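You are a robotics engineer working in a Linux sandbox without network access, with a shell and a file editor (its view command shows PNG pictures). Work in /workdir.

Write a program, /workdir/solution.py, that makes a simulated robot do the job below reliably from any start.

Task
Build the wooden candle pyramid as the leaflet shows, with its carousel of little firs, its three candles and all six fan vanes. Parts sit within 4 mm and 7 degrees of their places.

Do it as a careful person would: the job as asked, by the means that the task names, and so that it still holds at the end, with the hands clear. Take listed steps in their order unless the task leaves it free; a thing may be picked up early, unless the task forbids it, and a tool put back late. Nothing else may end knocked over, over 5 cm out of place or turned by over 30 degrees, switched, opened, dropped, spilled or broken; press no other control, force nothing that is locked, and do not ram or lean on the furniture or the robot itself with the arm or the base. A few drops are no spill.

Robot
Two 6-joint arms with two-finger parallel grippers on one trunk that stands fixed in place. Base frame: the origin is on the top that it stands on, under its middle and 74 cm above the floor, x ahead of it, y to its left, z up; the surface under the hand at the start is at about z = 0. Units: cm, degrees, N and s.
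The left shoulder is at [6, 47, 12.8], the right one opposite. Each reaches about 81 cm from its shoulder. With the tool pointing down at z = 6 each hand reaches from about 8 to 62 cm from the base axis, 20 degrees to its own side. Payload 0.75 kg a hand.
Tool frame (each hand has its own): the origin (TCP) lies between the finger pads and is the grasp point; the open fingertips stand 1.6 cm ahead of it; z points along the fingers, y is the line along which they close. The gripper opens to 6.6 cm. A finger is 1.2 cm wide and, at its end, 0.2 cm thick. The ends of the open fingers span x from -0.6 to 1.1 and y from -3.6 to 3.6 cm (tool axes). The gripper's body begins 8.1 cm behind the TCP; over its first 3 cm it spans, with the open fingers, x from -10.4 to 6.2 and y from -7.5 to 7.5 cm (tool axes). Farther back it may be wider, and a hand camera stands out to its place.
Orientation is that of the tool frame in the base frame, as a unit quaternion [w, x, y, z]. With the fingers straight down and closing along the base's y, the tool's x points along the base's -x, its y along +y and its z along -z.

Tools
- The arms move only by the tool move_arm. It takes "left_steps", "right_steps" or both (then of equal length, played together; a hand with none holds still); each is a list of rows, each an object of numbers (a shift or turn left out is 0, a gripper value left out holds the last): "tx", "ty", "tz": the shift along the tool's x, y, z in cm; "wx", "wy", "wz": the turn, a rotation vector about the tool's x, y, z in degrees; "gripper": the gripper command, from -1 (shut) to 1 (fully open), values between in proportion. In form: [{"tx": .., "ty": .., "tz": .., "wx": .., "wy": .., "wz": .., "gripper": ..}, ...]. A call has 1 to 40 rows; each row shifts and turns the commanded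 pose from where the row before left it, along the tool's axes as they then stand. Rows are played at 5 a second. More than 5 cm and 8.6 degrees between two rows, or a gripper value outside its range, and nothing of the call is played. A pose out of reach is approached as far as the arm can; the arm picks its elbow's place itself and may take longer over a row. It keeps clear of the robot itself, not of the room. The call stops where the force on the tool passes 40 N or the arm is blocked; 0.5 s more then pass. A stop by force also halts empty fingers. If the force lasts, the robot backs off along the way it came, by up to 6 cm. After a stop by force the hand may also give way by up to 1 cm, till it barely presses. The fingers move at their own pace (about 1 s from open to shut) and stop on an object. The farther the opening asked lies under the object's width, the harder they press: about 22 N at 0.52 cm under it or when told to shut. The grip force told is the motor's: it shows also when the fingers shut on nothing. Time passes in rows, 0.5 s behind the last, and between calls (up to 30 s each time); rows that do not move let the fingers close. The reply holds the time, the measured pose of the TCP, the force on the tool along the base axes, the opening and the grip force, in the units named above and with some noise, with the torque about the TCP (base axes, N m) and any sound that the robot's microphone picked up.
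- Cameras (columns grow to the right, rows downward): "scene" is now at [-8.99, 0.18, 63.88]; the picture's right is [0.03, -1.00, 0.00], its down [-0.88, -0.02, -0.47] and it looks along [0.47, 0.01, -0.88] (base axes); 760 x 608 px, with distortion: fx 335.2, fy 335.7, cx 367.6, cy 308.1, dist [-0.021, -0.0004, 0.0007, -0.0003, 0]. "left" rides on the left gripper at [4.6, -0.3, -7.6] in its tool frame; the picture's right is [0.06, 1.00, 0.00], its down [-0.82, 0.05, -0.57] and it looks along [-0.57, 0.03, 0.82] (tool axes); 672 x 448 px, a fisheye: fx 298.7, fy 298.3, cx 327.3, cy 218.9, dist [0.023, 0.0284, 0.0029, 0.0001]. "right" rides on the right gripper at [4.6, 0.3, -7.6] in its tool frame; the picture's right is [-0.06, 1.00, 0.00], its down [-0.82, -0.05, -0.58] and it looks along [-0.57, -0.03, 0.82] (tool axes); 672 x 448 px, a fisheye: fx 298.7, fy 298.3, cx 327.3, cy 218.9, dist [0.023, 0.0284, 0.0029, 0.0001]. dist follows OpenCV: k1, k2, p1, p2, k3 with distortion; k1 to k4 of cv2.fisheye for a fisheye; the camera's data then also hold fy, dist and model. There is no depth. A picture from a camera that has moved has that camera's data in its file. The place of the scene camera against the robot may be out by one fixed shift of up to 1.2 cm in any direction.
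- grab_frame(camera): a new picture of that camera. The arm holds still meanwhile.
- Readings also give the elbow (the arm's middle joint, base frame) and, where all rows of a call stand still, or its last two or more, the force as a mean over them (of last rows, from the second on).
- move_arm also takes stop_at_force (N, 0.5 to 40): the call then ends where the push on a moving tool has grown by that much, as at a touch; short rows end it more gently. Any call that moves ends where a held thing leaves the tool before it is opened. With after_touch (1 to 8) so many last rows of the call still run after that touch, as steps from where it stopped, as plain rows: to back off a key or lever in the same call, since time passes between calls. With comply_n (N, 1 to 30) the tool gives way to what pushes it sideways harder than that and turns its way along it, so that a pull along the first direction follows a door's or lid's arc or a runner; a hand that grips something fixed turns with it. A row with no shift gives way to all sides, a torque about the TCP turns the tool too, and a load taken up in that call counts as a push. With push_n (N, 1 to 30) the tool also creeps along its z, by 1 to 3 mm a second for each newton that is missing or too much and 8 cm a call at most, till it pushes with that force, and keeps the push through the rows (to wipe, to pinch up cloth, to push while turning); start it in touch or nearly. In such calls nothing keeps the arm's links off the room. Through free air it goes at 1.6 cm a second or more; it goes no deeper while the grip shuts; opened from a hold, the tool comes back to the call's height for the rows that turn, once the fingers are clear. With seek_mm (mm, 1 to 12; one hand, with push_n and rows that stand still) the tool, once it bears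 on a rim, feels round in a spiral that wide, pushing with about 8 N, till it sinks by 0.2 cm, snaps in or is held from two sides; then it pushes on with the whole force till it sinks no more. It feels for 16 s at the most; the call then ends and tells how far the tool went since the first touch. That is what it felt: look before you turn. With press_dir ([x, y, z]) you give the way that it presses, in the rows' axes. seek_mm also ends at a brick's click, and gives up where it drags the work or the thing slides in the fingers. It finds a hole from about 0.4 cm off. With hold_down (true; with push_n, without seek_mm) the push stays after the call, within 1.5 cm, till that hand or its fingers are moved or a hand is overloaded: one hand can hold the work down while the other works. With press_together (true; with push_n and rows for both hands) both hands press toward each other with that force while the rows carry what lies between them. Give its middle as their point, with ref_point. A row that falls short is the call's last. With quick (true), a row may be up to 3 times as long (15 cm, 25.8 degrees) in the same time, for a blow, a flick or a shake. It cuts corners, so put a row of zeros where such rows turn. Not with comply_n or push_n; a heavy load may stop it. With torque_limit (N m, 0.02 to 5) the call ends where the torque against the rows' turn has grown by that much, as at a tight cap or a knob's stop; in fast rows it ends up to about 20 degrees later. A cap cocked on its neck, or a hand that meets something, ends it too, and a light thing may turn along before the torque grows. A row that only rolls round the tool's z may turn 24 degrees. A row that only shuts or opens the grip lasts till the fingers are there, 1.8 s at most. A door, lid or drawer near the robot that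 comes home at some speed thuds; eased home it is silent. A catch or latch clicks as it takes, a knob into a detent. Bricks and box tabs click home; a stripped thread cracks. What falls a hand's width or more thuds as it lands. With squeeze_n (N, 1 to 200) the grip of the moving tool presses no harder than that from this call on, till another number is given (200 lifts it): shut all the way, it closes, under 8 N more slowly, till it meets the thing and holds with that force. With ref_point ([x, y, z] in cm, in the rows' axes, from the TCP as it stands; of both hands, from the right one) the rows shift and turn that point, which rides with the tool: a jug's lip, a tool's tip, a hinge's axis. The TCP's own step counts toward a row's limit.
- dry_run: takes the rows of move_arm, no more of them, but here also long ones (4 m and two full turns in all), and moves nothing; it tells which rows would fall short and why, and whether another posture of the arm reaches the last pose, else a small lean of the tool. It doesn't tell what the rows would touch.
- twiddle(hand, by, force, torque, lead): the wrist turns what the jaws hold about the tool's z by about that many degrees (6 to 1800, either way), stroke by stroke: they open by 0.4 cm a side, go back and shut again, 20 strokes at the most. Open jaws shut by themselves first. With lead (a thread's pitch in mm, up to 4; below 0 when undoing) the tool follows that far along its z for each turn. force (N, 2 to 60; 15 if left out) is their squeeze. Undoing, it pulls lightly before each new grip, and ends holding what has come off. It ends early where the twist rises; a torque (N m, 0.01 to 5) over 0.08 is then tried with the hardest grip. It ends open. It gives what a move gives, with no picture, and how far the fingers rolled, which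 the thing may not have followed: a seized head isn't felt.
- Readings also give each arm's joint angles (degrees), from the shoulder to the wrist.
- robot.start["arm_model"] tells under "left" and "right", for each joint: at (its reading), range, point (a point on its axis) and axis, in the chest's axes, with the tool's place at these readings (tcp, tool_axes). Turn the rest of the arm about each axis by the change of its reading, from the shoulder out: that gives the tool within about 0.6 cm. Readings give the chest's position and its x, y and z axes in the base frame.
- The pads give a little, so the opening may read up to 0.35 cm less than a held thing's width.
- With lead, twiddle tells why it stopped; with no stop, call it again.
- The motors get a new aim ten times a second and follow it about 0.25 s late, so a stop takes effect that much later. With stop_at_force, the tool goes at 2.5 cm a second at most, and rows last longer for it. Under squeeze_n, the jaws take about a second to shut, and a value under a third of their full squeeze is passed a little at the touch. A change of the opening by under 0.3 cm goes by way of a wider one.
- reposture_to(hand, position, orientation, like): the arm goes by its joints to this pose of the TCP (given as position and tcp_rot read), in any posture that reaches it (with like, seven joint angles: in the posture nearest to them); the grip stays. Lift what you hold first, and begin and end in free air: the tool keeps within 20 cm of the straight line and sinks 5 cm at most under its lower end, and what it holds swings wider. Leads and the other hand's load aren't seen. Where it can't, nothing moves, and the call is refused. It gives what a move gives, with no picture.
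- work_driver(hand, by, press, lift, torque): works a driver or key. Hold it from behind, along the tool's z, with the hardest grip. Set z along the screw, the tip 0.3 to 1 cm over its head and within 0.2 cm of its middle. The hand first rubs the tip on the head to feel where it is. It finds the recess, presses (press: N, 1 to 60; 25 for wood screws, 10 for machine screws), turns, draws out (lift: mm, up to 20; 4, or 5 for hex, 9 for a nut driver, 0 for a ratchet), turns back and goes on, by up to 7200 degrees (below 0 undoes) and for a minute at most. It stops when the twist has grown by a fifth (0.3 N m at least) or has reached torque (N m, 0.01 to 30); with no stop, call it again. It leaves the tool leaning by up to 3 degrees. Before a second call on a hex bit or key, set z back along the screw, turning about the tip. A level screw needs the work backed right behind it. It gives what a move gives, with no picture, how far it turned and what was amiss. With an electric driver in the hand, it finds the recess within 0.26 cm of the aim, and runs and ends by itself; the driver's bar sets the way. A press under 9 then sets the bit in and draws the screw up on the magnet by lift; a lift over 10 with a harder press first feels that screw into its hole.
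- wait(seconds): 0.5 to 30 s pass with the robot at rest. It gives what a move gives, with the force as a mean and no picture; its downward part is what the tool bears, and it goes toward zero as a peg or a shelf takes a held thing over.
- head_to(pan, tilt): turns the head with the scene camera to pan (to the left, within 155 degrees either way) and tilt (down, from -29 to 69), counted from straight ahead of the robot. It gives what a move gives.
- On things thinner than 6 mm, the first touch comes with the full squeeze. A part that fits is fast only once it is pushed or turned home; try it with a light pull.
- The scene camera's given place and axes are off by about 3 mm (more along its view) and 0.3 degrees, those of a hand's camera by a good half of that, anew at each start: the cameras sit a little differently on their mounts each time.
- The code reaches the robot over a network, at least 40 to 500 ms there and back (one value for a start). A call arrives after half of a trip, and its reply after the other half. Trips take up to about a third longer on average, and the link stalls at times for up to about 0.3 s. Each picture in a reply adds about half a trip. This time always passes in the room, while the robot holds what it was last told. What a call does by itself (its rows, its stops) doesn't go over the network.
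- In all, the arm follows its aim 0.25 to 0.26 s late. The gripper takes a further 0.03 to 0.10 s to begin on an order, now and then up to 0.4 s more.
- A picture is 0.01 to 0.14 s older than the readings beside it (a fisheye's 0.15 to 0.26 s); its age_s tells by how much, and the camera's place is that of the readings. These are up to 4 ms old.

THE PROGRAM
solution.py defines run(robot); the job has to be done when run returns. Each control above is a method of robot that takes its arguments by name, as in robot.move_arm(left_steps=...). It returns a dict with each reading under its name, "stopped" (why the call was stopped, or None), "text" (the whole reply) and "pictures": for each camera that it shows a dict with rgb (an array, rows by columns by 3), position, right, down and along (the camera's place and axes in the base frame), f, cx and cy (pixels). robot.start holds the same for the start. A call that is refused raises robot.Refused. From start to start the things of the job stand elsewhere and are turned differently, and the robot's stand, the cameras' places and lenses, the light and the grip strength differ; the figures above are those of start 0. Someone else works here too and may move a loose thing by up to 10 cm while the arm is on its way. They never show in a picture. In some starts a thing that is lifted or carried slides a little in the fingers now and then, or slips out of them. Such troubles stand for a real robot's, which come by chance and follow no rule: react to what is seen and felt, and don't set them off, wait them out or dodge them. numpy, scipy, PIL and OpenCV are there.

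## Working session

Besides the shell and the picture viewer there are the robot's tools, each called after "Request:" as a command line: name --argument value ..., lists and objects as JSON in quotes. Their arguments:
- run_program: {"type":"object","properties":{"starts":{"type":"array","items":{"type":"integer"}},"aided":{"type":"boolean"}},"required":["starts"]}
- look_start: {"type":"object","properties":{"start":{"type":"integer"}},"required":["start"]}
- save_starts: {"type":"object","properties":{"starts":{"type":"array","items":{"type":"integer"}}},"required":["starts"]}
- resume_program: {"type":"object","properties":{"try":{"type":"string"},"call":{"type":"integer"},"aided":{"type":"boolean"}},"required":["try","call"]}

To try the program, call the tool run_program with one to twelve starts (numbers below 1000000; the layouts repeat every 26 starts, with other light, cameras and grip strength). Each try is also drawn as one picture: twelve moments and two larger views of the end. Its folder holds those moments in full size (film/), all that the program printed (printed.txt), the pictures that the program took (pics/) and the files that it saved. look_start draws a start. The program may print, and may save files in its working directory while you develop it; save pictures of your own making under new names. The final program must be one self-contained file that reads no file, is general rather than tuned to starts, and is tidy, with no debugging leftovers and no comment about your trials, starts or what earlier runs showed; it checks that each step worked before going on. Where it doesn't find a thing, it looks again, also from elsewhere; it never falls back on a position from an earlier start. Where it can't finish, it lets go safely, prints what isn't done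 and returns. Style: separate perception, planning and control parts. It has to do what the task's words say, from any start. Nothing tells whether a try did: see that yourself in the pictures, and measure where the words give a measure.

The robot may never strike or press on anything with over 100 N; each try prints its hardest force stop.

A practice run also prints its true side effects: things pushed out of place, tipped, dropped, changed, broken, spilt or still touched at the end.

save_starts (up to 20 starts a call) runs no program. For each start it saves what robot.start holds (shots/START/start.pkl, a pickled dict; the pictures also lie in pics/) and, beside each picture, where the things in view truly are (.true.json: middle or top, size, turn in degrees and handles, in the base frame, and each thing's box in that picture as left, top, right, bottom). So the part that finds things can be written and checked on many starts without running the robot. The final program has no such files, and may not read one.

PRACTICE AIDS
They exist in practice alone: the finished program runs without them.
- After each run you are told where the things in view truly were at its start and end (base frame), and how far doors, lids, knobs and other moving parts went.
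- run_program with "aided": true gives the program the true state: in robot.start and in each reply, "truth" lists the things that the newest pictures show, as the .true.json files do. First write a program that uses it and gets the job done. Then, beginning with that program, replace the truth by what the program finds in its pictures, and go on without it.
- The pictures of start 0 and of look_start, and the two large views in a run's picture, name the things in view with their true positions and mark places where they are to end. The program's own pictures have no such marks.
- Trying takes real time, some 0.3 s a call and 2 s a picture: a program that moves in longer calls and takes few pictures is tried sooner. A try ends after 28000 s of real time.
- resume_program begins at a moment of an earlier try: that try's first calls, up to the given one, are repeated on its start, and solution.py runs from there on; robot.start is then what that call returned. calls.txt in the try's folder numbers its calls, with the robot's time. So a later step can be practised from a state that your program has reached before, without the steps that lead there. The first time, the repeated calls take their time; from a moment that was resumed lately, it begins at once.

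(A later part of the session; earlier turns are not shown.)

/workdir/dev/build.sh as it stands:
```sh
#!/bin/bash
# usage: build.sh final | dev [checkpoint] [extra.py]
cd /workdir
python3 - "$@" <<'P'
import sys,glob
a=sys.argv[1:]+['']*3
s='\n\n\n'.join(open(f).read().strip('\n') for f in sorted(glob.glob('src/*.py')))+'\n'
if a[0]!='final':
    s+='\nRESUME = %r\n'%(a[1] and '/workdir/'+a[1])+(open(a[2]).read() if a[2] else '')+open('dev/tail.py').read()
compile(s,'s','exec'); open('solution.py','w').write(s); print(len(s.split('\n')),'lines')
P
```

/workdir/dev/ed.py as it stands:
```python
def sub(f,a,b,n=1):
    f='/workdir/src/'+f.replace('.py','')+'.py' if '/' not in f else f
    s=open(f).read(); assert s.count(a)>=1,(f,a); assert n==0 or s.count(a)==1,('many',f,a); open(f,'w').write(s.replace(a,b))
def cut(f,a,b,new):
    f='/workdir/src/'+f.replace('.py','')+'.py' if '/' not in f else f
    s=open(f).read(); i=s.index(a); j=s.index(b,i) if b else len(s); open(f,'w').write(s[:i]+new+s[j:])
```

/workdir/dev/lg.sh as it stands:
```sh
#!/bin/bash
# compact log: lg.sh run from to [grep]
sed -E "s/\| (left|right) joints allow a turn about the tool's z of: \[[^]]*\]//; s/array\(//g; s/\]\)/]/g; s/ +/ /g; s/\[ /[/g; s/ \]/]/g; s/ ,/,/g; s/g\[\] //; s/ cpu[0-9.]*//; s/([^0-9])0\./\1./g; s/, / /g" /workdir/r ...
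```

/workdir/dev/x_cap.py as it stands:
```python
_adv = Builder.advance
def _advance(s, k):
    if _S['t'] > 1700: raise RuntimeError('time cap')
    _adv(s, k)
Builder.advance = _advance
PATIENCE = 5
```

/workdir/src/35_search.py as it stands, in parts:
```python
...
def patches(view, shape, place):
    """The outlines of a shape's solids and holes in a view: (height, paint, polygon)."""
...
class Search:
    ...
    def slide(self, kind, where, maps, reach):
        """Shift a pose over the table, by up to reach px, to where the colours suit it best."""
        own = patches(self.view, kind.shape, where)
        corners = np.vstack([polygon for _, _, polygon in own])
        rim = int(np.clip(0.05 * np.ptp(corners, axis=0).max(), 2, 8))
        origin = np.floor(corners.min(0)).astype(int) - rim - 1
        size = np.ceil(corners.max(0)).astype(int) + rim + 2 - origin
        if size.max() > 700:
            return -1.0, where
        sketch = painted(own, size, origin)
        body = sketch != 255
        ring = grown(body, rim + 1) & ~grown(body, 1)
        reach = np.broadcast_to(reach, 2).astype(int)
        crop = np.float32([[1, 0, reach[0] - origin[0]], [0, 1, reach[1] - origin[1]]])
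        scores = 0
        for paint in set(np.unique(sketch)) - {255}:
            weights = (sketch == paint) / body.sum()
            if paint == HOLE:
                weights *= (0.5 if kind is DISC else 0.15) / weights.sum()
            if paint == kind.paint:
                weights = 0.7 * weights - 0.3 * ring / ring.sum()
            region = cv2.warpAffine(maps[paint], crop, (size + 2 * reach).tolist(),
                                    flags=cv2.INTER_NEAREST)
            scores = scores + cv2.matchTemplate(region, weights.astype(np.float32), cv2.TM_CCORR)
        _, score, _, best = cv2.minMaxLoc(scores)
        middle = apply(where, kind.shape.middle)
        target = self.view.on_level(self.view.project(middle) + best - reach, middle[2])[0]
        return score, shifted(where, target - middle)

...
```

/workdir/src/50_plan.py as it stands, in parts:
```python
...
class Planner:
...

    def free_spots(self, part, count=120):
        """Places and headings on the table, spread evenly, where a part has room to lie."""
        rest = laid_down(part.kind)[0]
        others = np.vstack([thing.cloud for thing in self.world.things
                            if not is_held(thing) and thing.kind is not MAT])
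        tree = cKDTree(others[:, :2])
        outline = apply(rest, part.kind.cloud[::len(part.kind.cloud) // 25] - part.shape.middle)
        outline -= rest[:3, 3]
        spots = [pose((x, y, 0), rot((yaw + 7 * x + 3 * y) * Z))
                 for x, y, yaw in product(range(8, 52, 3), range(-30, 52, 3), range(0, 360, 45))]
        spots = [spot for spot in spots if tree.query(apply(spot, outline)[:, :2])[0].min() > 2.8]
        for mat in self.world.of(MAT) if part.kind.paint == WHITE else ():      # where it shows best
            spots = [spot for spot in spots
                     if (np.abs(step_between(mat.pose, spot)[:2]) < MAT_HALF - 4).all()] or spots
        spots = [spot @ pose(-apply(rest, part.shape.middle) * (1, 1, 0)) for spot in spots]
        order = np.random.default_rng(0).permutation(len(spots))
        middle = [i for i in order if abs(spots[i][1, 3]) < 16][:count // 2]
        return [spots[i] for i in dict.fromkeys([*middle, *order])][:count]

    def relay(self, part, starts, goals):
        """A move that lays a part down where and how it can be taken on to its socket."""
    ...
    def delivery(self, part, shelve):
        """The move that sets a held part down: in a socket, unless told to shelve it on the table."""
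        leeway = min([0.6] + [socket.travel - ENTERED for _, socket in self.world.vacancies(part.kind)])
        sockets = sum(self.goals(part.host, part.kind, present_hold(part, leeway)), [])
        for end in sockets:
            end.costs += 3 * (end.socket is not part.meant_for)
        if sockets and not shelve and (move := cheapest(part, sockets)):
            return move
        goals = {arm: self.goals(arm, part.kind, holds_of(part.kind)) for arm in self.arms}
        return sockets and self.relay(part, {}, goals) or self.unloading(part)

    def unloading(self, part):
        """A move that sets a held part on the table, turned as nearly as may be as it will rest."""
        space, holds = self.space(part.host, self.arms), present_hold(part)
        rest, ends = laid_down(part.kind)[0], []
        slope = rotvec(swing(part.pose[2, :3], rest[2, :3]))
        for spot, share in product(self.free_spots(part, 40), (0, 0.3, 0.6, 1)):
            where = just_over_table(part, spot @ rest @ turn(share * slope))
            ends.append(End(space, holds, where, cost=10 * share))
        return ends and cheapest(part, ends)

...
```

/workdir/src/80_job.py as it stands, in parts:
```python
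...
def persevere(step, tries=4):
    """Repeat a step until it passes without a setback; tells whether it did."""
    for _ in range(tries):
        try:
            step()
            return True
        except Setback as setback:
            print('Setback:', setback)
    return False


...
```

```bash
cd /workdir; cat src/30_view.py src/40_world.py
```

```text
# ======================================================================================
# Perception 3: pictures, and fitting shapes to their edges
# ======================================================================================

EDGE_NOISE = 0.7        # px, of one edge sample
EDGE_SPACING = 3.0      # px between the samples along an edge


class View:
    """One picture with its lens, the chain that places it, and the things that it may show."""

    def __init__(self, picture, chain, trim=None):
        self.rgb = np.asarray(picture['rgb'])
        self.smooth = cv2.GaussianBlur(self.rgb.astype(np.float32), (0, 0), 0.6)
        self.white = white_of(self.rgb)
        self.focal = np.array([picture['f'], picture.get('fy', picture['f'])], float)
        self.centre = np.array([picture['cx'], picture['cy']], float)
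        self.dist = np.asarray(picture.get('dist', np.zeros(5)), float)
        self.fisheye = picture.get('model') == 'fisheye'
        self.size = np.array(self.rgb.shape[1::-1])
        self.chain, self.trim = chain, trim     # the trim is the link that is this picture's own
        self.things = {}        # thing -> (shape, chain) at the time of the picture

    @property
    def pose(self):
        return chain_pose(self.chain)

    def add(self, thing):
        self.things[thing] = thing.shape, thing.chain

    def lens(self, local):
        """Pixels of points that are given in the camera's axes."""
        k = self.dist
        if self.fisheye:
            radius = np.maximum(np.hypot(local[:, 0], local[:, 1]), 1e-9)
            theta = np.arctan2(radius, local[:, 2])
            t = theta ** 2
            bent = theta * (1 + t * (k[0] + t * (k[1] + t * (k[2] + t * k[3]))))
            return local[:, :2] * (bent / radius)[:, None] * self.focal + self.centre
        a, b = np.clip(local[:, :2] / np.maximum(local[:, 2:], 1e-3), -2.5, 2.5).T
        t = a * a + b * b
        gain = 1 + t * (k[0] + t * (k[1] + t * k[4]))
        flat = np.c_[a * gain + 2 * k[2] * a * b + k[3] * (t + 2 * a * a),
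                     b * gain + k[2] * (t + 2 * b * b) + 2 * k[3] * a * b]
        return flat * self.focal + self.centre

    def project(self, points):
        return self.lens(apply(inverse(self.pose), np.atleast_2d(points)))

    def rays(self, pixels):
        """The directions in the room along which these pixels look."""
        pixels = np.atleast_2d(np.asarray(pixels, float))
        flat = (pixels - self.centre) / self.focal
        for _ in range(8):
            if self.fisheye:
                theta = np.linalg.norm(flat, axis=1, keepdims=True)
                local = np.c_[flat * np.sinc(theta / np.pi), np.cos(theta)]
            else:
                local = np.c_[flat, np.ones(len(flat))]
            flat = flat + 0.85 * (pixels - self.lens(local)) / self.focal
        return unit(local) @ self.pose[:3, :3].T

    def on_level(self, pixels, z):
        """Where these pixels' rays meet the level plane at height z."""
        eye, rays = self.pose[:3, 3], self.rays(pixels)
        return eye + rays * ((z - eye[2]) / np.minimum(rays[:, 2:], -1e-3))

    def inside(self, pixels, border=4):
        within = ((pixels > border) & (pixels < self.size - 1 - border)).all(1)
        if self.fisheye:
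            within &= np.linalg.norm(pixels - self.centre, axis=1) < 0.5 * self.size[0] - border
        return within

    def colours(self, pixels):
        """Colours at an array (rows, columns, 2) of pixel positions."""
        return cv2.remap(self.smooth, pixels.astype(np.float32), None, cv2.INTER_LINEAR,
                         borderMode=cv2.BORDER_REPLICATE)

    def unhidden(self, points, owner=None, ignored=()):
        """Which points in the room lie in the picture with nothing known before them."""
        eye = self.pose[:3, 3]
        seen = self.inside(self.project(points))
        for thing, (shape, chain) in self.things.items():
            if seen.any() and thing not in ignored:
                back = inverse(chain_pose(chain))
                grow = -0.01 if thing is owner else thing.halo
                seen[seen] = ~shape.hides(apply(back, eye), apply(back, points[seen]), grow)
        return seen


class Outline:
    """The edges of one thing as one view should show them."""

    def __init__(self, view, thing):
        self.view, self.thing = view, thing
        shape, self.chain = view.things[thing]
        place, camera = chain_pose(self.chain), view.pose
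        points, tangents, outward, paints = shape.edges_from(apply(inverse(place), camera[:3, 3]))
        points = apply(place, points)
        local = apply(inverse(camera), points)
        pixels = view.lens(local)
        slopes = np.stack([(view.lens(local + 0.01 * axis) - pixels) / 0.01
                           for axis in camera[:3, :3]], axis=2)
        along = np.einsum('nij,nj->ni', slopes, tangents @ place[:3, :3].T)
        share = np.minimum(np.linalg.norm(along, axis=1) / EDGE_SPACING, 1)
        keep = np.diff(np.floor(np.cumsum(share)), prepend=0) > 0
        keep[keep] = view.unhidden(points[keep], thing)
        normals = unit(along[keep] @ [[0, 1], [-1, 0]])
        slopes, outward = slopes[keep], outward[keep] @ place[:3, :3].T
        normals[np.einsum('ni,nij,nj->n', normals, slopes, outward) < 0] *= -1
        self.points, self.pixels, self.normals = points[keep], pixels[keep], normals
        self.paints, self.crease = paints[keep], ~outward.any(1)
        self.slopes = np.einsum('ni,nij->nj', normals, slopes)

    def __len__(self):
        return len(self.points)

    def evidence(self, reach, shift=(0, 0)):
        """Offsets along the normals, with the contrast and an edge's likelihood at each."""
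        offsets = np.arange(-reach - 2, reach + 2.1, 0.5)
        spots = self.pixels[:, None] + shift + offsets[:, None] * self.normals[:, None]
        aside = (self.normals @ [[0, 1], [-1, 0]])[:, None]
        strip = sum(self.view.colours(spots + s * aside) for s in (-1, 0, 1)) / 3
        inner, outer = strip[:, :-8], strip[:, 8:]
        change = strip[:, 5:-3] - strip[:, 3:-5]
        contrast = np.linalg.norm(change, axis=2)
        relative = contrast / (strip[:, 4:-4].mean(2) + 40)
        likely = relative ** 2 / (relative ** 2 + 0.045 ** 2)
        hole = self.paints == HOLE
        likely[hole] *= change[hole].sum(2) > 0
        own = paint_match(inner / self.view.white, self.paints[:, None])
        other = paint_match(outer / self.view.white, self.paints[:, None])
        fits = np.where(self.crease[:, None], 0.7 * np.minimum(own, other), own * (1 - 0.3 * other))
        likely[~hole] *= 0.15 + 0.85 * fits[~hole]
        return offsets[4:-4], contrast, likely

    def candidates(self, reach):
        """For each sample, the offsets of the edges near it and their likelihoods."""
        offsets, contrast, likely = self.evidence(reach + 0.5)
        before, here, after = contrast[:, :-2], contrast[:, 1:-1], contrast[:, 2:]
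        peak = (here >= before) & (here > after)
        strongest = maximum_filter1d(here, 11, axis=1)
        fine = 0.25 * (before - after) / np.minimum(before - 2 * here + after, -1e-6)
        return (offsets[1:-1] + np.where(peak, fine, 0),
                likely[:, 1:-1] * peak * np.sqrt(here / (strongest + 1e-6)))

    def jacobian(self, links):
        """How each sample moves along its normal when the free links are nudged."""
        result = np.zeros((len(self), 6 * len(links)))
        for chain, sign in ((self.chain, 1), (self.view.chain, -1)):
            frame = np.eye(4)
            for link in chain:
                frame = frame @ link.pose
                if link in links:
                    i = 6 * links.index(link)
                    lever = np.cross(self.points - frame[:3, 3], self.slopes) * RAD
                    result[:, i:i + 3] += sign * self.slopes @ frame[:3, :3]
                    result[:, i + 3:i + 6] += sign * lever @ frame[:3, :3]
        return result

    def support(self):
        """From 0 to 1: how well the picture bears out the outline where it is now."""
        if len(self) < 6:
            return 0.0
        offsets, likely = self.candidates(2)
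        best = (likely * np.exp(-0.5 * (offsets / 1.0) ** 2)).max(1)
        return float(np.average(best, weights=np.where(self.crease, 0.2, 1)))


def fit(sights, links, reaches=(6, 3, 2)):
    """Adjust the links till the outlines of the sights (view, thing) lie on edges.

    Returns the information matrix of the result, priors included.
    """
    prior = block_diag(*[link.info for link in links])
    info = prior
    for reach in reaches:
        outlines = [o for o in (Outline(*sight) for sight in sights) if len(o)]
        if not outlines:
            break
        offsets, likely = map(np.vstack, zip(*[o.candidates(reach) for o in outlines]))
        jacobian = np.vstack([o.jacobian(links) for o in outlines])
        strain = np.concatenate([step_between(link.mean, link.pose) for link in links])
        step = np.zeros(len(strain))
        for width in np.geomspace(0.6 * reach, max(0.2 * reach, 0.6), 8):
            misses = offsets - (jacobian @ step)[:, None]
            votes = likely * np.exp(-0.5 * (misses / width) ** 2)
            total = votes.sum(1) + 1e-9
            weighted = jacobian.T * (total / (total + 0.15) / max(EDGE_NOISE, 0.5 * width) ** 2)
            info = prior + weighted @ jacobian
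            pull = weighted @ ((votes * offsets).sum(1) / total)
            step = np.linalg.solve(info, pull - prior @ strain)
        for link, own in zip(links, step.reshape(-1, 6)):
            link.pose = nudged(link.pose, own)
    return info


def slide_search(sights, reach):
    """The shift in the picture, of up to reach px, that lays these outlines best on edges."""
    outlines = [Outline(*sight) for sight in sights]
    view = sights[0][0]
    pixels, normals, paints = (np.concatenate([getattr(o, name)[~o.crease] for o in outlines])
                               for name in ('pixels', 'normals', 'paints'))
    if len(pixels) < 8:
        return np.zeros(2), 0.0
    few = slice(None, None, len(pixels) // 150 + 1)
    pixels, normals, paints = pixels[few, None], normals[few, None], paints[few, None]

    def scores(shifts, gap):
        inner = view.colours(pixels + shifts - gap * normals)
        outer = view.colours(pixels + shifts + gap * normals)
        relative = np.linalg.norm(outer - inner, axis=2) / ((inner + outer).mean(2) / 2 + 40)
        edge = relative ** 2 / (relative ** 2 + 0.12 ** 2)
        own = paint_match(inner / view.white, paints)
        other = paint_match(outer / view.white, paints)
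        fits = np.where(paints == HOLE, (outer - inner).sum(2) > 0, own * (1 - 0.3 * other))
        return (edge * (0.15 + 0.85 * fits)).mean(0)

    best = np.zeros(2)
    for span, pitch in ((reach, max(2.0, reach / 12)), (max(2.0, reach / 12), 1.0)):
        steps = np.arange(-np.ceil(span / pitch), np.ceil(span / pitch) + 1) * pitch
        shifts = best + np.array(list(product(steps, steps)))
        score = scores(shifts, max(1.3, 0.8 * pitch))
        best = shifts[np.argmax(score * (1 - 0.1 * (shifts ** 2).sum(1) / reach ** 2))]
    return best, float(score.max())


def capture(sights, links, reach):
    """Bring outlines that are up to reach px off near enough to their edges for a fit."""
    shift, score = slide_search(sights, reach)
    if score > 0:
        outlines = [Outline(*sight) for sight in sights]
        jacobian = np.vstack([o.jacobian(links) for o in outlines])
        wanted = np.concatenate([o.normals @ shift for o in outlines])
        weight = 10 / len(wanted)
        prior = block_diag(*[link.info for link in links])
        step = np.linalg.solve(prior + weight * jacobian.T @ jacobian, weight * jacobian.T @ wanted)
        for link, own in zip(links, step.reshape(-1, 6)):
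            link.pose = nudged(link.pose, own)
    return score
# ======================================================================================
# Perception 5: the world as the cameras have shown it
# ======================================================================================

TRIM_SPREAD = (0.15, 0.15, 0.15, 0.3, 0.3, 0.3)     # what calibration leaves of a hand's error
SEEN = 0.3                                          # the least support of a thing that is there
GOOD = 0.52                                         # the support of a thing that is well fitted
EVERYTHING = (MAT, BASE, *RACKS, YOKE, HUB, FIR, VANE, PILLAR, SPINDLE, DISC, CANDLE)


def camera_pose(picture):
    axes = np.column_stack([picture['right'], picture['down'], picture['along']])
    return pose(picture['position'], Rotation.from_matrix(axes).as_matrix())


def lineage(thing):
    """A thing and the things that bear it."""
    return [thing] + lineage(thing.host) if isinstance(thing, Thing) else []


def turns(thing):
    return bool(thing.socket and thing.socket.turns)


def is_held(thing):
    return bool(thing.host) and not isinstance(thing.host, Thing)


def support(sights):
    """From 0 to 1: how well the pictures bear out these sights (view, thing); SEEN if hidden."""
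    outlines = [o for o in (Outline(*sight) for sight in sights) if len(o) > 5]
    return SEEN + sum((o.support() - SEEN) * len(o) for o in outlines) / max(sum(map(len, outlines)), 25)


def appraise(sights):
    """How much edge these sights explain beyond chance, and those that are poorly borne out."""
    marks = [(len(o), o.support()) for o in (Outline(*sight) for sight in sights)]
    return (sum(count * (mark - SEEN) for count, mark in marks if count > 5),
            [sight for sight, (count, mark) in zip(sights, marks) if count > 20 and mark < GOOD])


def snapshot(links):
    return {link: (link.pose, link.mean) for link in links}


def restore(state):
    for link in state:
        link.pose, link.mean = state[link]


def exposure(view, thing):
    """The share of a thing that a view should show."""
    return view.unhidden(thing.sample, ignored=[thing]).mean()


class World:
    """All known things, and how far the pyramid has got."""

    def __init__(self):
        self.things = [Thing(TRUNK, np.eye(4))]
        self.refuted = []       # supposed things that a look from near did not bear out

    def of(self, *kinds):
        return [thing for thing in self.things if thing.kind in kinds]

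    def on(self, *hosts):
        return [thing for thing in self.things if thing.host in hosts]

    def built(self, *kinds):
        return [thing for thing in self.of(*kinds) if lineage(thing)[-1].kind is BASE]

    def spare(self, *kinds):
        return [thing for thing in self.of(*kinds) if thing not in self.built(*kinds)]

    def loose(self, *kinds):
        return [thing for thing in self.of(*kinds) if not thing.host]

    def empty_sockets(self, kind):
        return [(host, socket) for host in self.things for socket in host.kind.sockets
                if socket.kind is kind and not any(thing.socket is socket for thing in self.things)]

    def vacancies(self, kind):
        """The pyramid's empty sockets for a kind, as (host, socket)."""
        return [(host, socket) for host, socket in self.empty_sockets(kind)
                if lineage(host)[-1].kind is BASE]

    def to_do(self):
        """The kinds that the pyramid still lacks, in the leaflet's order."""
        return [kind for kind, count in LEAFLET.items() if len(self.built(kind)) < count]

    def missing(self, kind):
        return LEAFLET.get(kind, 1) - len(self.of(kind))

    def forget(self, *things):
        self.things = [other for other in self.things if set(things).isdisjoint(lineage(other))]


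class Measurement:
    """Fits things, all that bears them, and the cameras, to views of one moment."""

    def __init__(self, world, views, things):
        self.world, self.views, self.things = world, views, things
        self.family = list(dict.fromkeys(member for thing in things for member in lineage(thing)))
        self.riders = [thing for thing in world.on(*filter(turns, self.family))]
        self.frame = [thing for thing in self.family if thing not in self.riders]
        self.trims = [view.trim for view in views]
        self.links = [thing.link for thing in self.frame] + self.trims
        self.all_links = self.links + [thing.link for thing in self.riders]
        self.sights = list(product(views, self.frame + self.riders))

    def aim(self, view, reach):
        """Lay a view on the things that stand still."""
        still = dict.fromkeys(self.world.of(BASE, MAT, *RACKS) + [
            thing for thing in self.frame if thing.host and not is_held(thing)])
        capture(list(product([view], still)), [view.trim], reach)
        fit(list(product([view], still)), [view.trim], (5, 3))

    def refine(self):
        fit(list(product(self.views, self.frame)), self.links, (6, 3))
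        if self.riders:
            fit(self.sights, self.links, (8, 4))
        fit(self.sights, self.all_links, (3, 2))

    def spins(self, rotor):
        """The turns of the disc or the hub at which its holes and its parts seem to be."""
        riders = {thing.socket: thing for thing in self.world.on(rotor)}
        angles = np.arange(0, rotor.kind.symmetry, 1.5) - rotor.kind.symmetry / 2
        places, scores = np.array([rotor.pose @ turn(angle * Z) for angle in angles]), 0
        for view in self.views:
            search = Search(view)
            for socket in rotor.kind.sockets:
                mark, paint = ((socket.kind.shape.middle, socket.kind.paint)
                               if socket in riders else ((socket.travel + 0.1) * Z, HOLE))
                points = (places @ socket.pose @ pose(mark))[:, :3, 3]
                seen = view.unhidden(points, rotor, riders.values())
                scores += (search.match_at(paint, points) - 0.5) * seen
        scores = gaussian_filter1d(scores, 1.5, mode='wrap') - np.abs(angles) / 150
        peaks = np.nonzero(scores == maximum_filter1d(scores, 9, mode='wrap'))[0]
        return angles[peaks[np.argsort(-scores[peaks])[:4]]]

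    def doubts(self, view, thing):
        """Tries out, one at each turn, the reasons why a view may not bear a thing out."""
        thing = thing.host if thing in self.riders else thing
        link, own = thing.link, [(view, member) for member in [thing] + self.riders * turns(thing)]
        if turns(thing):
            for spin in (-6, 6, *self.spins(thing)):
                link.pose, link.mean = link.pose @ turn(spin * Z), link.mean @ turn(spin * Z)
                yield
        elif is_held(thing):
            for swivel in (0, -7, 7, -15, 15, -26, 26):
                link.pose, link.mean = pivot(PADS[:3, 3], swivel * Y) @ (link.pose, link.mean)
                yield capture(own, [link], 22)
        elif thing in self.things:
            yield capture(own, [link], 22)
            for bearing in range(0, 360, 60) if thing.socket else ():
                link.pose = link.mean @ turn(polar(2.5 * thing.spread[3], bearing))
                yield
        for trim in self.trims if is_held(thing) else [view.trim]:
            yield capture(own, [trim], 20)

    def run(self, reach):
        for view in self.views:
            self.aim(view, reach)
        for thing in self.things:
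            if not thing.host and thing.kind is not BASE:
                capture([(self.views[0], thing)], [thing.link], reach)
        self.refine()
        (merit, poor), best, tried = appraise(self.sights), snapshot(self.all_links), set()
        while untried := [sight for sight in poor if self.subject(sight) not in tried]:
            sight, start = untried[0], best
            tried.add(self.subject(sight))
            for _ in self.doubts(*sight):
                self.refine()
                result = appraise(self.sights)
                if result[0] > merit + 5:
                    (merit, poor), best = result, snapshot(self.all_links)
                if self.subject(sight) not in map(self.subject, poor):
                    break
                restore(start)
            restore(best)
        self.adopt()

    def subject(self, sight):
        view, thing = sight
        return thing.host if thing in self.riders else thing if turns(thing) else sight

    def adopt(self):
        """Expect each thing where it is now, in so far as it is free to move."""
        for thing in self.frame:
            link = thing.link
            if is_held(thing):
                slid = step_between(PADS, link.pose @ inverse(link.mean) @ PADS) * (1, 0, 1, 0, 1, 0)
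                link.mean = nudged(PADS, slid) @ inverse(PADS) @ link.mean
            elif turns(thing):
                link.mean = nearest_twin(link.mean, link.pose, ROUND)
            elif not thing.host:
                link.mean = link.pose


class Eyes:
    """Takes pictures and keeps the world up to date with them."""

    def __init__(self, robot, arms, world):
        self.robot, self.arms, self.world = robot, arms, world
        self.head_error = Link(np.eye(4), (0.7, 0.7, 0.7, 0.3, 0.3, 0.3))

    def look(self, arm=None):
        """A new view from an arm's camera, or from the head's."""
        name = arm.side if arm else 'scene'
        reply = self.robot.grab_frame(camera=name)
        picture = reply['pictures'][name]
        self.arms[0].readings.update(reply)
        if arm:
            trim, before = Link(np.eye(4), TRIM_SPREAD), arm.trim
            trim.pose, arm.trim = before.pose, trim
            view = View(picture, arm.chain + [arm.mount], trim)
        else:
            trim = Link(np.eye(4), 0.2 * np.array(TRIM_SPREAD))
            view = View(picture, [Link(camera_pose(picture)), self.head_error, trim], trim)
        for thing in self.world.things + self.arms:
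            view.add(thing)
        return view

    def discover(self, view, kinds=EVERYTHING):
        """Search a view for those things of these kinds that the world still lacks."""
        search = Search(view, self.world.refuted)
        for kind in kinds:
            for place in self.world.empty_sockets(kind):
                if self.world.missing(kind) > 0 and search.accept(part := seated(*place), 0.95):
                    self.world.things.append(part)
            if self.world.missing(kind) > 0:
                self.world.things += (search.find_mat() if kind is MAT else
                                      search.find_racked(kind) if kind in RACKS else
                                      search.find(kind, self.world.missing(kind)))

    def landmarks(self):
        return self.world.of(BASE, YOKE, HUB, MAT, *RACKS)

    def register(self, arm, view, first):
        """Lay a hand's view on the landmarks; its first view also sets its offsets and its mount."""
        offsets, sights = arm.kin.offsets, [(view, thing) for thing in self.landmarks()]
        if first:
            capture([(view, arm)], [arm.mount], 14)
            fit([(view, arm)], [arm.mount], (6, 4, 2))
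        before, results = snapshot(offsets), []
        for roll in (0, -4, 4, -8, 8) if first else (0, -3, 3):
            restore(before)
            offsets[5].pose = offsets[5].pose @ turn(roll * Z)
            capture(sights, offsets, 50 if first else 26)
            fit(sights, offsets, (10, 6, 3))
            results.append((support(sights), snapshot(offsets), arm.pose))
        score, fitted, hand = max(results, key=lambda result: result[0])
        restore(fitted if first and score > SEEN else before)
        if score > SEEN:
            view.trim.pose = view.trim.pose @ inverse(arm.pose) @ hand
        return score > SEEN

    def calibrate(self, views):
        """Adjust the joints' offsets, the cameras and the landmarks to all these views at once."""
        links = [thing.link for thing in self.landmarks()] + [view.trim for view in views]
        sights = [(view, thing) for view in views for thing in self.landmarks()]
        for arm in self.arms:
            links += arm.kin.offsets + [arm.kin.foot, arm.mount]
            sights += [(view, arm) for view in views if arm.mount in view.chain][:2]
        fit(sights, links + [self.head_error], (4, 3, 2))
        for arm in self.arms:
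            arm.kin.adopt_offsets()
        for thing in self.landmarks():
            thing.link.mean = thing.link.pose

    def discord(self, view):
        """How much a view is at odds with the calibration; above 1, it is not to be trusted."""
        strain = np.linalg.norm(step_between(np.eye(4), view.trim.pose) / TRIM_SPREAD)
        return strain / 5 + 9 * (support([(view, thing) for thing in self.landmarks()]) < SEEN)

    def measure(self, views, things, reach=12):
        """Refine the poses of things in views of one moment; gives their supports."""
        Measurement(self.world, views, things).run(reach)
        return [support([(view, thing) for view in views]) for thing in things]

    def confirm(self, view, thing):
        """Find a thing again in a view, in whatever way and place it now lies there."""
        before = snapshot([other.link for other in self.world.things])
        self.measure([view], [thing], 14 if view.fisheye else 5)
        del view.things[thing]
        search = Search(view)
        score = search.judge(thing, search.evidence(thing.kind))
        if not thing.socket and score < 1.35:
            for other in search.find(thing.kind):
                del view.things[other]
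                if search.scores[other] > score + 0.3 * (thing.kind not in LEAFLET):
                    score = search.scores[other]
                    alike = 180 if thing.kind in RACKS else thing.kind.symmetry
                    thing.put(nearest_twin(other.pose, thing.pose, alike), other.spread)
        view.add(thing)
        seen = self.measure([view], [thing], 4)[0]
        if score > 0.6 or seen > (SEEN if thing.socket else GOOD):
            return True
        restore(before)
        return False

    def review(self, view, doubtful=()):
        """Follow moved things, find new and doubtful ones afresh, and give those that seem gone."""
        for thing in doubtful:
            if exposure(view, thing) > 0.7:
                self.world.forget(thing)
                del view.things[thing]
        sights = [(view, thing) for thing in self.landmarks()]
        capture(sights, [view.trim], 8)
        fit(sights, [view.trim])
        gone = [thing for thing in self.world.of(BASE, *RACKS, *LEAFLET)
                if not is_held(thing) and exposure(view, thing) > 0.7
                and support([(view, thing)]) < SEEN and not self.confirm(view, thing)]
        self.discover(view)
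        return gone
```

```bash
cd /workdir/dev; cat > e.py <<'E'
from ed import *
sub('35_search','''        own = patches(self.view, kind.shape, where)
        corners =''','''        own = patches(self.view, kind.shape, where)
        if not own:
            return -1.0, where
        corners =''')
sub('80_job','''    """Repeat a step until it passes without a setback; tells whether it did."""''','''    """Repeat a step until it passes without a setback or a failed fit; tells whether it did."""''')
sub('80_job','''        except Setback as setback:
            print''','''        except (Setback, ValueError, cv2.error) as setback:
            print''')
sub('50_plan','def free_spots(self, part, count=120):','def free_spots(self, part, count=120, margin=2.8):')
sub('50_plan','[0].min() > 2.8]','[0].min() > margin]')
sub('50_plan','''        return sockets and self.relay(part, {}, goals) or self.unloading(part)

    def unloading(self, part):''','''        return (sockets and self.relay(part, {}, goals) or self.unloading(part, self.free_spots(part, 40))
                or self.unloading(part, self.free_spots(part, 400, 1.0)))

    def unloading(self, part, spots):''')
sub('50_plan','product(self.free_spots(part, 40), (0, 0.3, 0.6, 1))','product(spots, (0, 0.3, 0.6, 1))')
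E
python3 e.py; cd ..; cat runs/020_start287/printed.txt | tail -30; cd dev; ./lg.sh 020_start287 0 9999 'etback' | tail -20; cat ../src/25_parts.py
```

```text
disc z25>[0] disc z25>[0] disc z24>[0] disc z23>[0] (the disc cannot be set down ) (the disc cannot be set down ) (the disc cannot be set down ) (the disc cannot be set down ) (the disc cannot be set down ) yoke z22>[0] yoke z23>[0] yoke z23>[0] yoke z23>[0] hub z23>[0] hub z23>[0] hub z23>[0] hub z23>[35] == hub fitted
The pyramid is built.
calls 333 t 635.5
# ======================================================================================
# Perception 2: the catalogue of the kit, its surroundings and the hand
# ======================================================================================

ROUND = 0               # the symmetry of a turned part
RACK_PITCH = 5.28
MAT_HALF = np.array([17.5, 36.5])
UPRIGHT = np.eye(4)
LOOSE = (0.04, 1.5, 2)  # the play of a part in a rack or a slot


class Kind:
    """One sort of thing. Its origin is at the foot of its axis, and z is up when it is fitted.

    paint: its main material; symmetry: the turn about z after which it looks the same;
    rests: its poses on a table, the usual one first; grips: the places to hold it;
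    sockets: the places where other things go into or onto it.
    """

    def __init__(self, name, shape, paint, symmetry, rests=(UPRIGHT,), grips=(), sockets=(),
                 grain=0.4):
        self.name, self.shape, self.paint, self.symmetry = name, shape.done(), paint, symmetry
        self.rests, self.grips, self.sockets = rests, grips, sockets
        self.cloud = shape.surface(grain)
        self.sample = self.cloud[::len(self.cloud) // 60 + 1]
        self.twins = np.array([turn(angle * Z) for angle in range(0, 360, symmetry or 10)])


class Grip:
    """A place where the pads can hold a part, with the part's width there.

    depth: how far ahead of the TCP it is held; pitch: the hand's best lean from the part's
    axis; spins: the turns about that axis that suit; roll: a turn of it about the part's x.
    """

    def __init__(self, point, width, cost=0.0, depth=0.6, pitch=35, spins=(0,), roll=0):
        self.frame, self.width, self.cost = pose(point, rot(roll * X)), width, cost
        self.pad, self.pitch, self.spins = np.array([0.33, 0, depth]), pitch, spins


class Socket:
    """Where a kind of part sits when it is home, and how far it travels in contact before.

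    play: the sigmas of its shift, lean and spin there; turns: whether it spins freely;
    droop: by how much it tips under its own weight.
    """

    def __init__(self, kind, place, travel, yaw=0, play=(0.02, 0.5, 2), turns=False, droop=0):
        self.kind, self.pose, self.travel = kind, pose(place, rot(yaw * Z)), travel
        shift, lean, spin = play
        self.spread, self.turns = (shift, shift, 0.05, lean, lean, spin), turns
        self.droop = pivot(travel / 2 * Z, droop * Y)


def lying(height, tilt=90):
    return pose(height * Z, rot(tilt * Y))


def spindle_kind():
    shape = Shape()
    shape.lathe([(0.25, 0), (0.39, 0.3), (0.39, 17.2), (0.25, 17.5)], BRASS)
    return Kind('spindle', shape, BRASS, ROUND, [lying(0.4)],
                [Grip(7.5 * Z, 0.8), Grip(10 * Z, 0.8, 0.4), Grip(13 * Z, 0.8, 1)]
                + [Grip(z * Z, 0.8, 2 + abs(z - 9) / 2, 1.3) for z in (7.5, 9, 11, 13)],
                [Socket(DISC, 3 * Z, 14.5, play=(0.03, 1, 10), turns=True),
                 Socket(HUB, 15.6 * Z, 1.9, play=(0.03, 3, 10), turns=True)])


def pillar_kind():
    shape = Shape()
    peg = [(0.25, 0), (0.38, 0.35), (0.38, 1.3)]
    half = [(0.8, 1.3), (0.8, 2.46), (0.6, 2.88), (0.73, 3.29), (0.6, 3.85), (0.76, 5.3)]
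    shape.lathe(peg, BEECH)
    shape.lathe(half + [(r, 12.1 - z) for r, z in half[::-1]], NAVY)
    shape.lathe([(r, 12.1 - z) for r, z in peg[::-1]], BEECH)
    return Kind('pillar', shape, NAVY, ROUND, [lying(0.8)],
                [Grip(z * Z, 1.6, cost + extra, depth) for z, cost in ((6.05, 0), (10.2, 1))
                 for depth, extra in ((0.6, 0), (1.05, 2))])


def candle_kind():
    shape = Shape()
    shape.lathe([(0.55, 0), (0.7, 0.3), (0.7, 5.79), (0.2, 6.5)], WHITE)
    return Kind('candle', shape, WHITE, ROUND, [lying(0.7), UPRIGHT],
                [Grip(4 * Z, 1.4), Grip(5 * Z, 1.4, 0.3)]
                + [Grip(z * Z, 1.4, 2, 1.1) for z in (1, 2.5, 4, 5)])


def fir_kind():
    shape = Shape()
    shape.lathe([(0.16, 0), (0.29, 0.25), (0.29, 0.78)], BEECH)
    shape.lathe([(1.235, 0.78), (1.235, 1.57), (0.815, 2.42), (1.03, 2.42), (0.49, 3.73),
                 (0.735, 3.73), (0.09, 5.4)], GREEN)
    return Kind('fir', shape, GREEN, ROUND, [UPRIGHT, lying(0.12, 36), lying(1.56, 103.3)],
                [Grip(1.6 * Z, 2.45, depth=1.15), Grip(2.8 * Z, 2.0, 1.5, depth=1.0)])


def vane_kind():
    shape = Shape()
    shape.box((-0.68, 0.68), (-0.215, 0.215), (0, 2.48), BEECH)
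    shape.box((0.6, 1.5), (-0.215, 0.215), (1.45, 2.48), BEECH)
    shape.box((1.46, 3.49), (-0.585, 0.585), (1.42, 2.53), BEECH)
    blade = [(x, side * y, z) for x, y in ((3.47, 0.6), (9.1, 2.11), (10.09, 1.62), (10.47, 0.1))
             for side in (-1, 1) for z in (-0.13, 0.13)]
    shape.block(apply(pose(1.98 * Z, rot(30.3 * X)), blade), BEECH)
    rests = [pose(height * Z, rot(pitch * Y) @ rot(roll * X)) for roll, pitch, height in VANE_RESTS]
    places = ((0.15, 2.2, 0.45, 0, 0), (2.35, 2, 1.17, 2, 0), (2.35, 2, 1.11, 3, 90),
              (2.35, 2, 1.11, 3, -90), (2.35, 2, 1.17, 3, 180), (0.15, 2, 0.45, 3, 180))
    grips = [Grip((x, 0, z), width, cost + spin / 150, 1.1, 0, [spin], roll)
             for (x, z, width, cost, roll), spin in product(places, (0, 180))]
    return Kind('vane', shape, BEECH, 360, rests, grips)


def hub_kind():
    shape = Shape()
    shape.lathe([(2.9, 0.03), (2.9, 2.42)], BEECH)
    shape.lathe([(0.37, 2.42), (0.66, 3.2), (0.585, 4.06), (0.06, 4.82)], BRASS)
    for angle in range(0, 360, 60):
        shape.slot((1.05, 2.46), (-0.24, 0.24), 2.42, turn(angle * Z))
    return Kind('hub', shape, BEECH, 60, [UPRIGHT, lying(2.9), lying(3.72, 139.8)],
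                [Grip(1.5 * Z, 5.8, spins=range(0, 60, 10))],
                [Socket(VANE, polar(1.79, a, 1.07), 1.35, a, (0.02, 1, 0.7), droop=2.6)
                 for a in range(0, 360, 60)])


def disc_kind():
    shape = Shape()
    shape.lathe([(4.78, 0.03), (4.78, 1.19)], WHITE)
    shape.lathe([(1.0, 1.19), (1.0, 2.8)], WHITE)
    shape.hole(2.8 * Z, 0.42)
    for angle in (0, 120, 240):
        shape.hole(polar(3.21, angle, 1.19), 0.315)
    return Kind('disc', shape, WHITE, 120, grips=[Grip(2.35 * Z, 2.0, 0, 1.0, 50, range(0, 120, 10))],
                sockets=[Socket(FIR, polar(3.21, a, 0.46), 0.73) for a in (0, 120, 240)])


def yoke_kind():
    shape = Shape()
    shape.lathe([(1.4, 0.03), (1.4, 2.8)], RED)
    shape.hole(2.8 * Z, 0.465)
    for angle in (0, 120, 240):
        shape.box((1.25, 5.56), (-0.69, 0.69), (0.1, 1.0), RED, turn(angle * Z))
        shape.lathe([(1.2, 0.03), (1.2, 1.11)], RED, polar(6.61, angle))
        shape.hole(polar(6.61, angle, 1.11), 0.44)
    return Kind('yoke', shape, RED, 120, grips=[Grip(2.2 * Z, 2.8, 0, 0.9, 35, range(0, 120, 10))])


def base_kind():
    shape = Shape()
    shape.block([polar(10.8, a, z) for a in range(0, 360, 60) for z in (0.07, 2)], WALNUT)
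    shape.lathe([(1.095, 2), (1.095, 3.4)], BRASS)
    shape.hole(3.4 * Z, 0.41)
    sockets = [Socket(SPINDLE, 0.4 * Z, 3.0, play=(0.02, 0.7, 0.1)),
               Socket(YOKE, 11.5 * Z, 6.4, 60, (0.08, 0.3, 1))]
    for angle in (0, 120, 240):
        shape.lathe([(1.18, 2), (1.18, 3.58)], BRASS, polar(8.31, angle))
        shape.hole(polar(8.31, angle, 3.58), 0.72)
        shape.hole(polar(6.61, angle + 60, 2), 0.39)
        sockets += [Socket(CANDLE, polar(8.31, angle, 2.03), 1.55),
                    Socket(PILLAR, polar(6.61, angle + 60, 0.72), 1.28)]
    return Kind('base', shape, WALNUT, 120, sockets=sockets, grain=0.6)


def rack_kind(name, paint, size, contents):
    """A bar with a row of holes; contents lists (kind, depth of its hole)."""
    length, width, height = size
    shape, sockets = Shape(), []
    shape.box((-length / 2, length / 2), (-width / 2, width / 2), (0.07, height), paint)
    for i, (kind, depth) in enumerate(contents):
        mouth = np.array([(i - (len(contents) - 1) / 2) * RACK_PITCH, 0.93 * (kind is VANE), height])
        sockets.append(Socket(kind, mouth - depth * Z, depth, 90, LOOSE, droop=3.5 * (kind is VANE)))
        if kind is VANE:
            shape.slot((-0.24, 0.24), (-0.71, 0.71), 0, pose(mouth))
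        elif kind is FIR:
            shape.hole(mouth, 0.31)
    return Kind(name, shape, paint, 360, sockets=sockets, grain=0.7)


def mat_kind():
    shape = Shape()
    shape.box(*zip(-MAT_HALF, MAT_HALF), (0, 0.07), FELT)
    return Kind('mat', shape, FELT, 180, grain=20)


def surroundings_kind():
    """What stands round the mat: the leaflet on its stand and the kits to either side."""
    shape = Shape()
    shape.block([(x, y, z) for y in (-22.2, 20.5) for x, z in ((17, 0), (30.6, 27.5), (31, 0))],
                CLUTTER, edges=False)
    for xs, ys, height in (((-17, 17), (-46, -40.5), 1.5), ((-15, 15), (-75, -50), 9.5),
                           ((16, 32), (-75, -53), 28), ((-17, 2), (55, 75), 9),
                           ((0, 16), (60, 75), 28), ((-18, 18), (-50, -37.5), 0.1)):
        shape.box(xs, ys, (0, height), CLUTTER, edges=False)
    return Kind('surroundings', shape, CLUTTER, 360, grain=1.0)


def trunk_kind():
    """The fixed parts of the robot: the post of its head and the feet of its arms."""
    shape = Shape()
    shape.lathe([(5.2, 0), (5.2, 4.5), (4.3, 12)], BLACK, 0.4 * X)
    shape.block([polar(3, a, z) + x * X for a in range(0, 360, 45) for x, z in ((0, 12), (-11, 52))],
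                BLACK, edges=False)
    for y in (-47, 47):
        shape.lathe([(10.3, 0), (10.3, 1.2), (6.8, 1.2), (6.8, 8), (5.5, 16)], BLACK,
                    np.array([6, y, 0]))
    return Kind('trunk', shape, BLACK, 360, grain=0.9)


@lru_cache(maxsize=None)
def hand_shape(width):
    """The gripper at this opening, in the tool's axes. Only its fingers have edges."""
    shape = Shape()
    for side in (-1, 1):
        tip = [(x, y, 1.616) for x in (-0.117, 0.874) for y in (0, 0.17)]
        root = [(x, y, -5) for x in (-2.523, 2.15) for y in (0.665, 3.155)]
        knuckle = [(x, y, z) for y in (0.685, 2.9) for x, z in (
            (2, -3.8), (2.9, -4.9), (2.9, -5.7), (2.1, -7.9), (-1.9, -7.9), (-2.55, -5.6),
            (-2.47, -4.9))]
        for corners, edges in ((tip + root, True), (knuckle, False)):
            shape.block((np.array(corners) + width / 2 * Y) * (1, side, 1), BLACK, edges)
    shape.rows = [row for row in shape.rows if row[2] > -4.8]
    shape.box((-2.6, 2.6), (-7.5, 7.5), (-10.6, -8.1), BLACK, edges=False)
    shape.box((2.6, 6.2), (-1.8, 1.8), (-10, -8.1), BLACK, edges=False)
    shape.block([(x, y, z) for y in (-2.7, 2.7) for x, z in (
        (-2.6, -12), (-8.5, -9.6), (-10.4, -10.2), (-11, -12.8), (-7, -14.4), (-2.6, -14))],
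        BLACK, edges=False)
    shape.block([polar(3.6, a, z) for a in range(0, 360, 45) for z in (-22.5, -10.6)],
                BLACK, edges=False)
    return shape.done()


VANE_RESTS = [(-31, 9.3, 0.2), (151, 5.2, 2.8), (-90, -9.6, 0.33), (90, -9.6, 0.33)]
PILLAR, CANDLE, FIR, VANE = pillar_kind(), candle_kind(), fir_kind(), vane_kind()
HUB, DISC, YOKE = hub_kind(), disc_kind(), yoke_kind()
SPINDLE = spindle_kind()
BASE, MAT, SURROUNDINGS, TRUNK = base_kind(), mat_kind(), surroundings_kind(), trunk_kind()
RACKS = (rack_kind('vane rack', WALNUT, (30, 4.2, 2.6), [(VANE, 1.35)] * 6),
         rack_kind('candle rack', BEECH, (30, 4, 2), [(FIR, 0.78)] * 3 + [(CANDLE, 1.4)] * 3),
         rack_kind('pillar rack', BEECH, (19.9, 4.4, 2.6), [(PILLAR, 1.3)] * 3 + [(SPINDLE, 2.0)]))

# The leaflet's steps after the base: which parts, and how many.
LEAFLET = {SPINDLE: 1, DISC: 1, FIR: 3, PILLAR: 3, YOKE: 1, CANDLE: 3, HUB: 1, VANE: 6}
```

```bash
cd /workdir; dev/build.sh dev "" dev/x_cap.py; cd dev; time OMP_NUM_THREADS=1 python3 mock.py 3 2>&1 | tail -5
```

```text
2785 lines
3 true todo [] pics 207 cpu 86 The pyramid is built.; calls 469 t 698.9000000000015; 
real	1m28.262s
user	1m26.609s
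sys	0m0.385s
```

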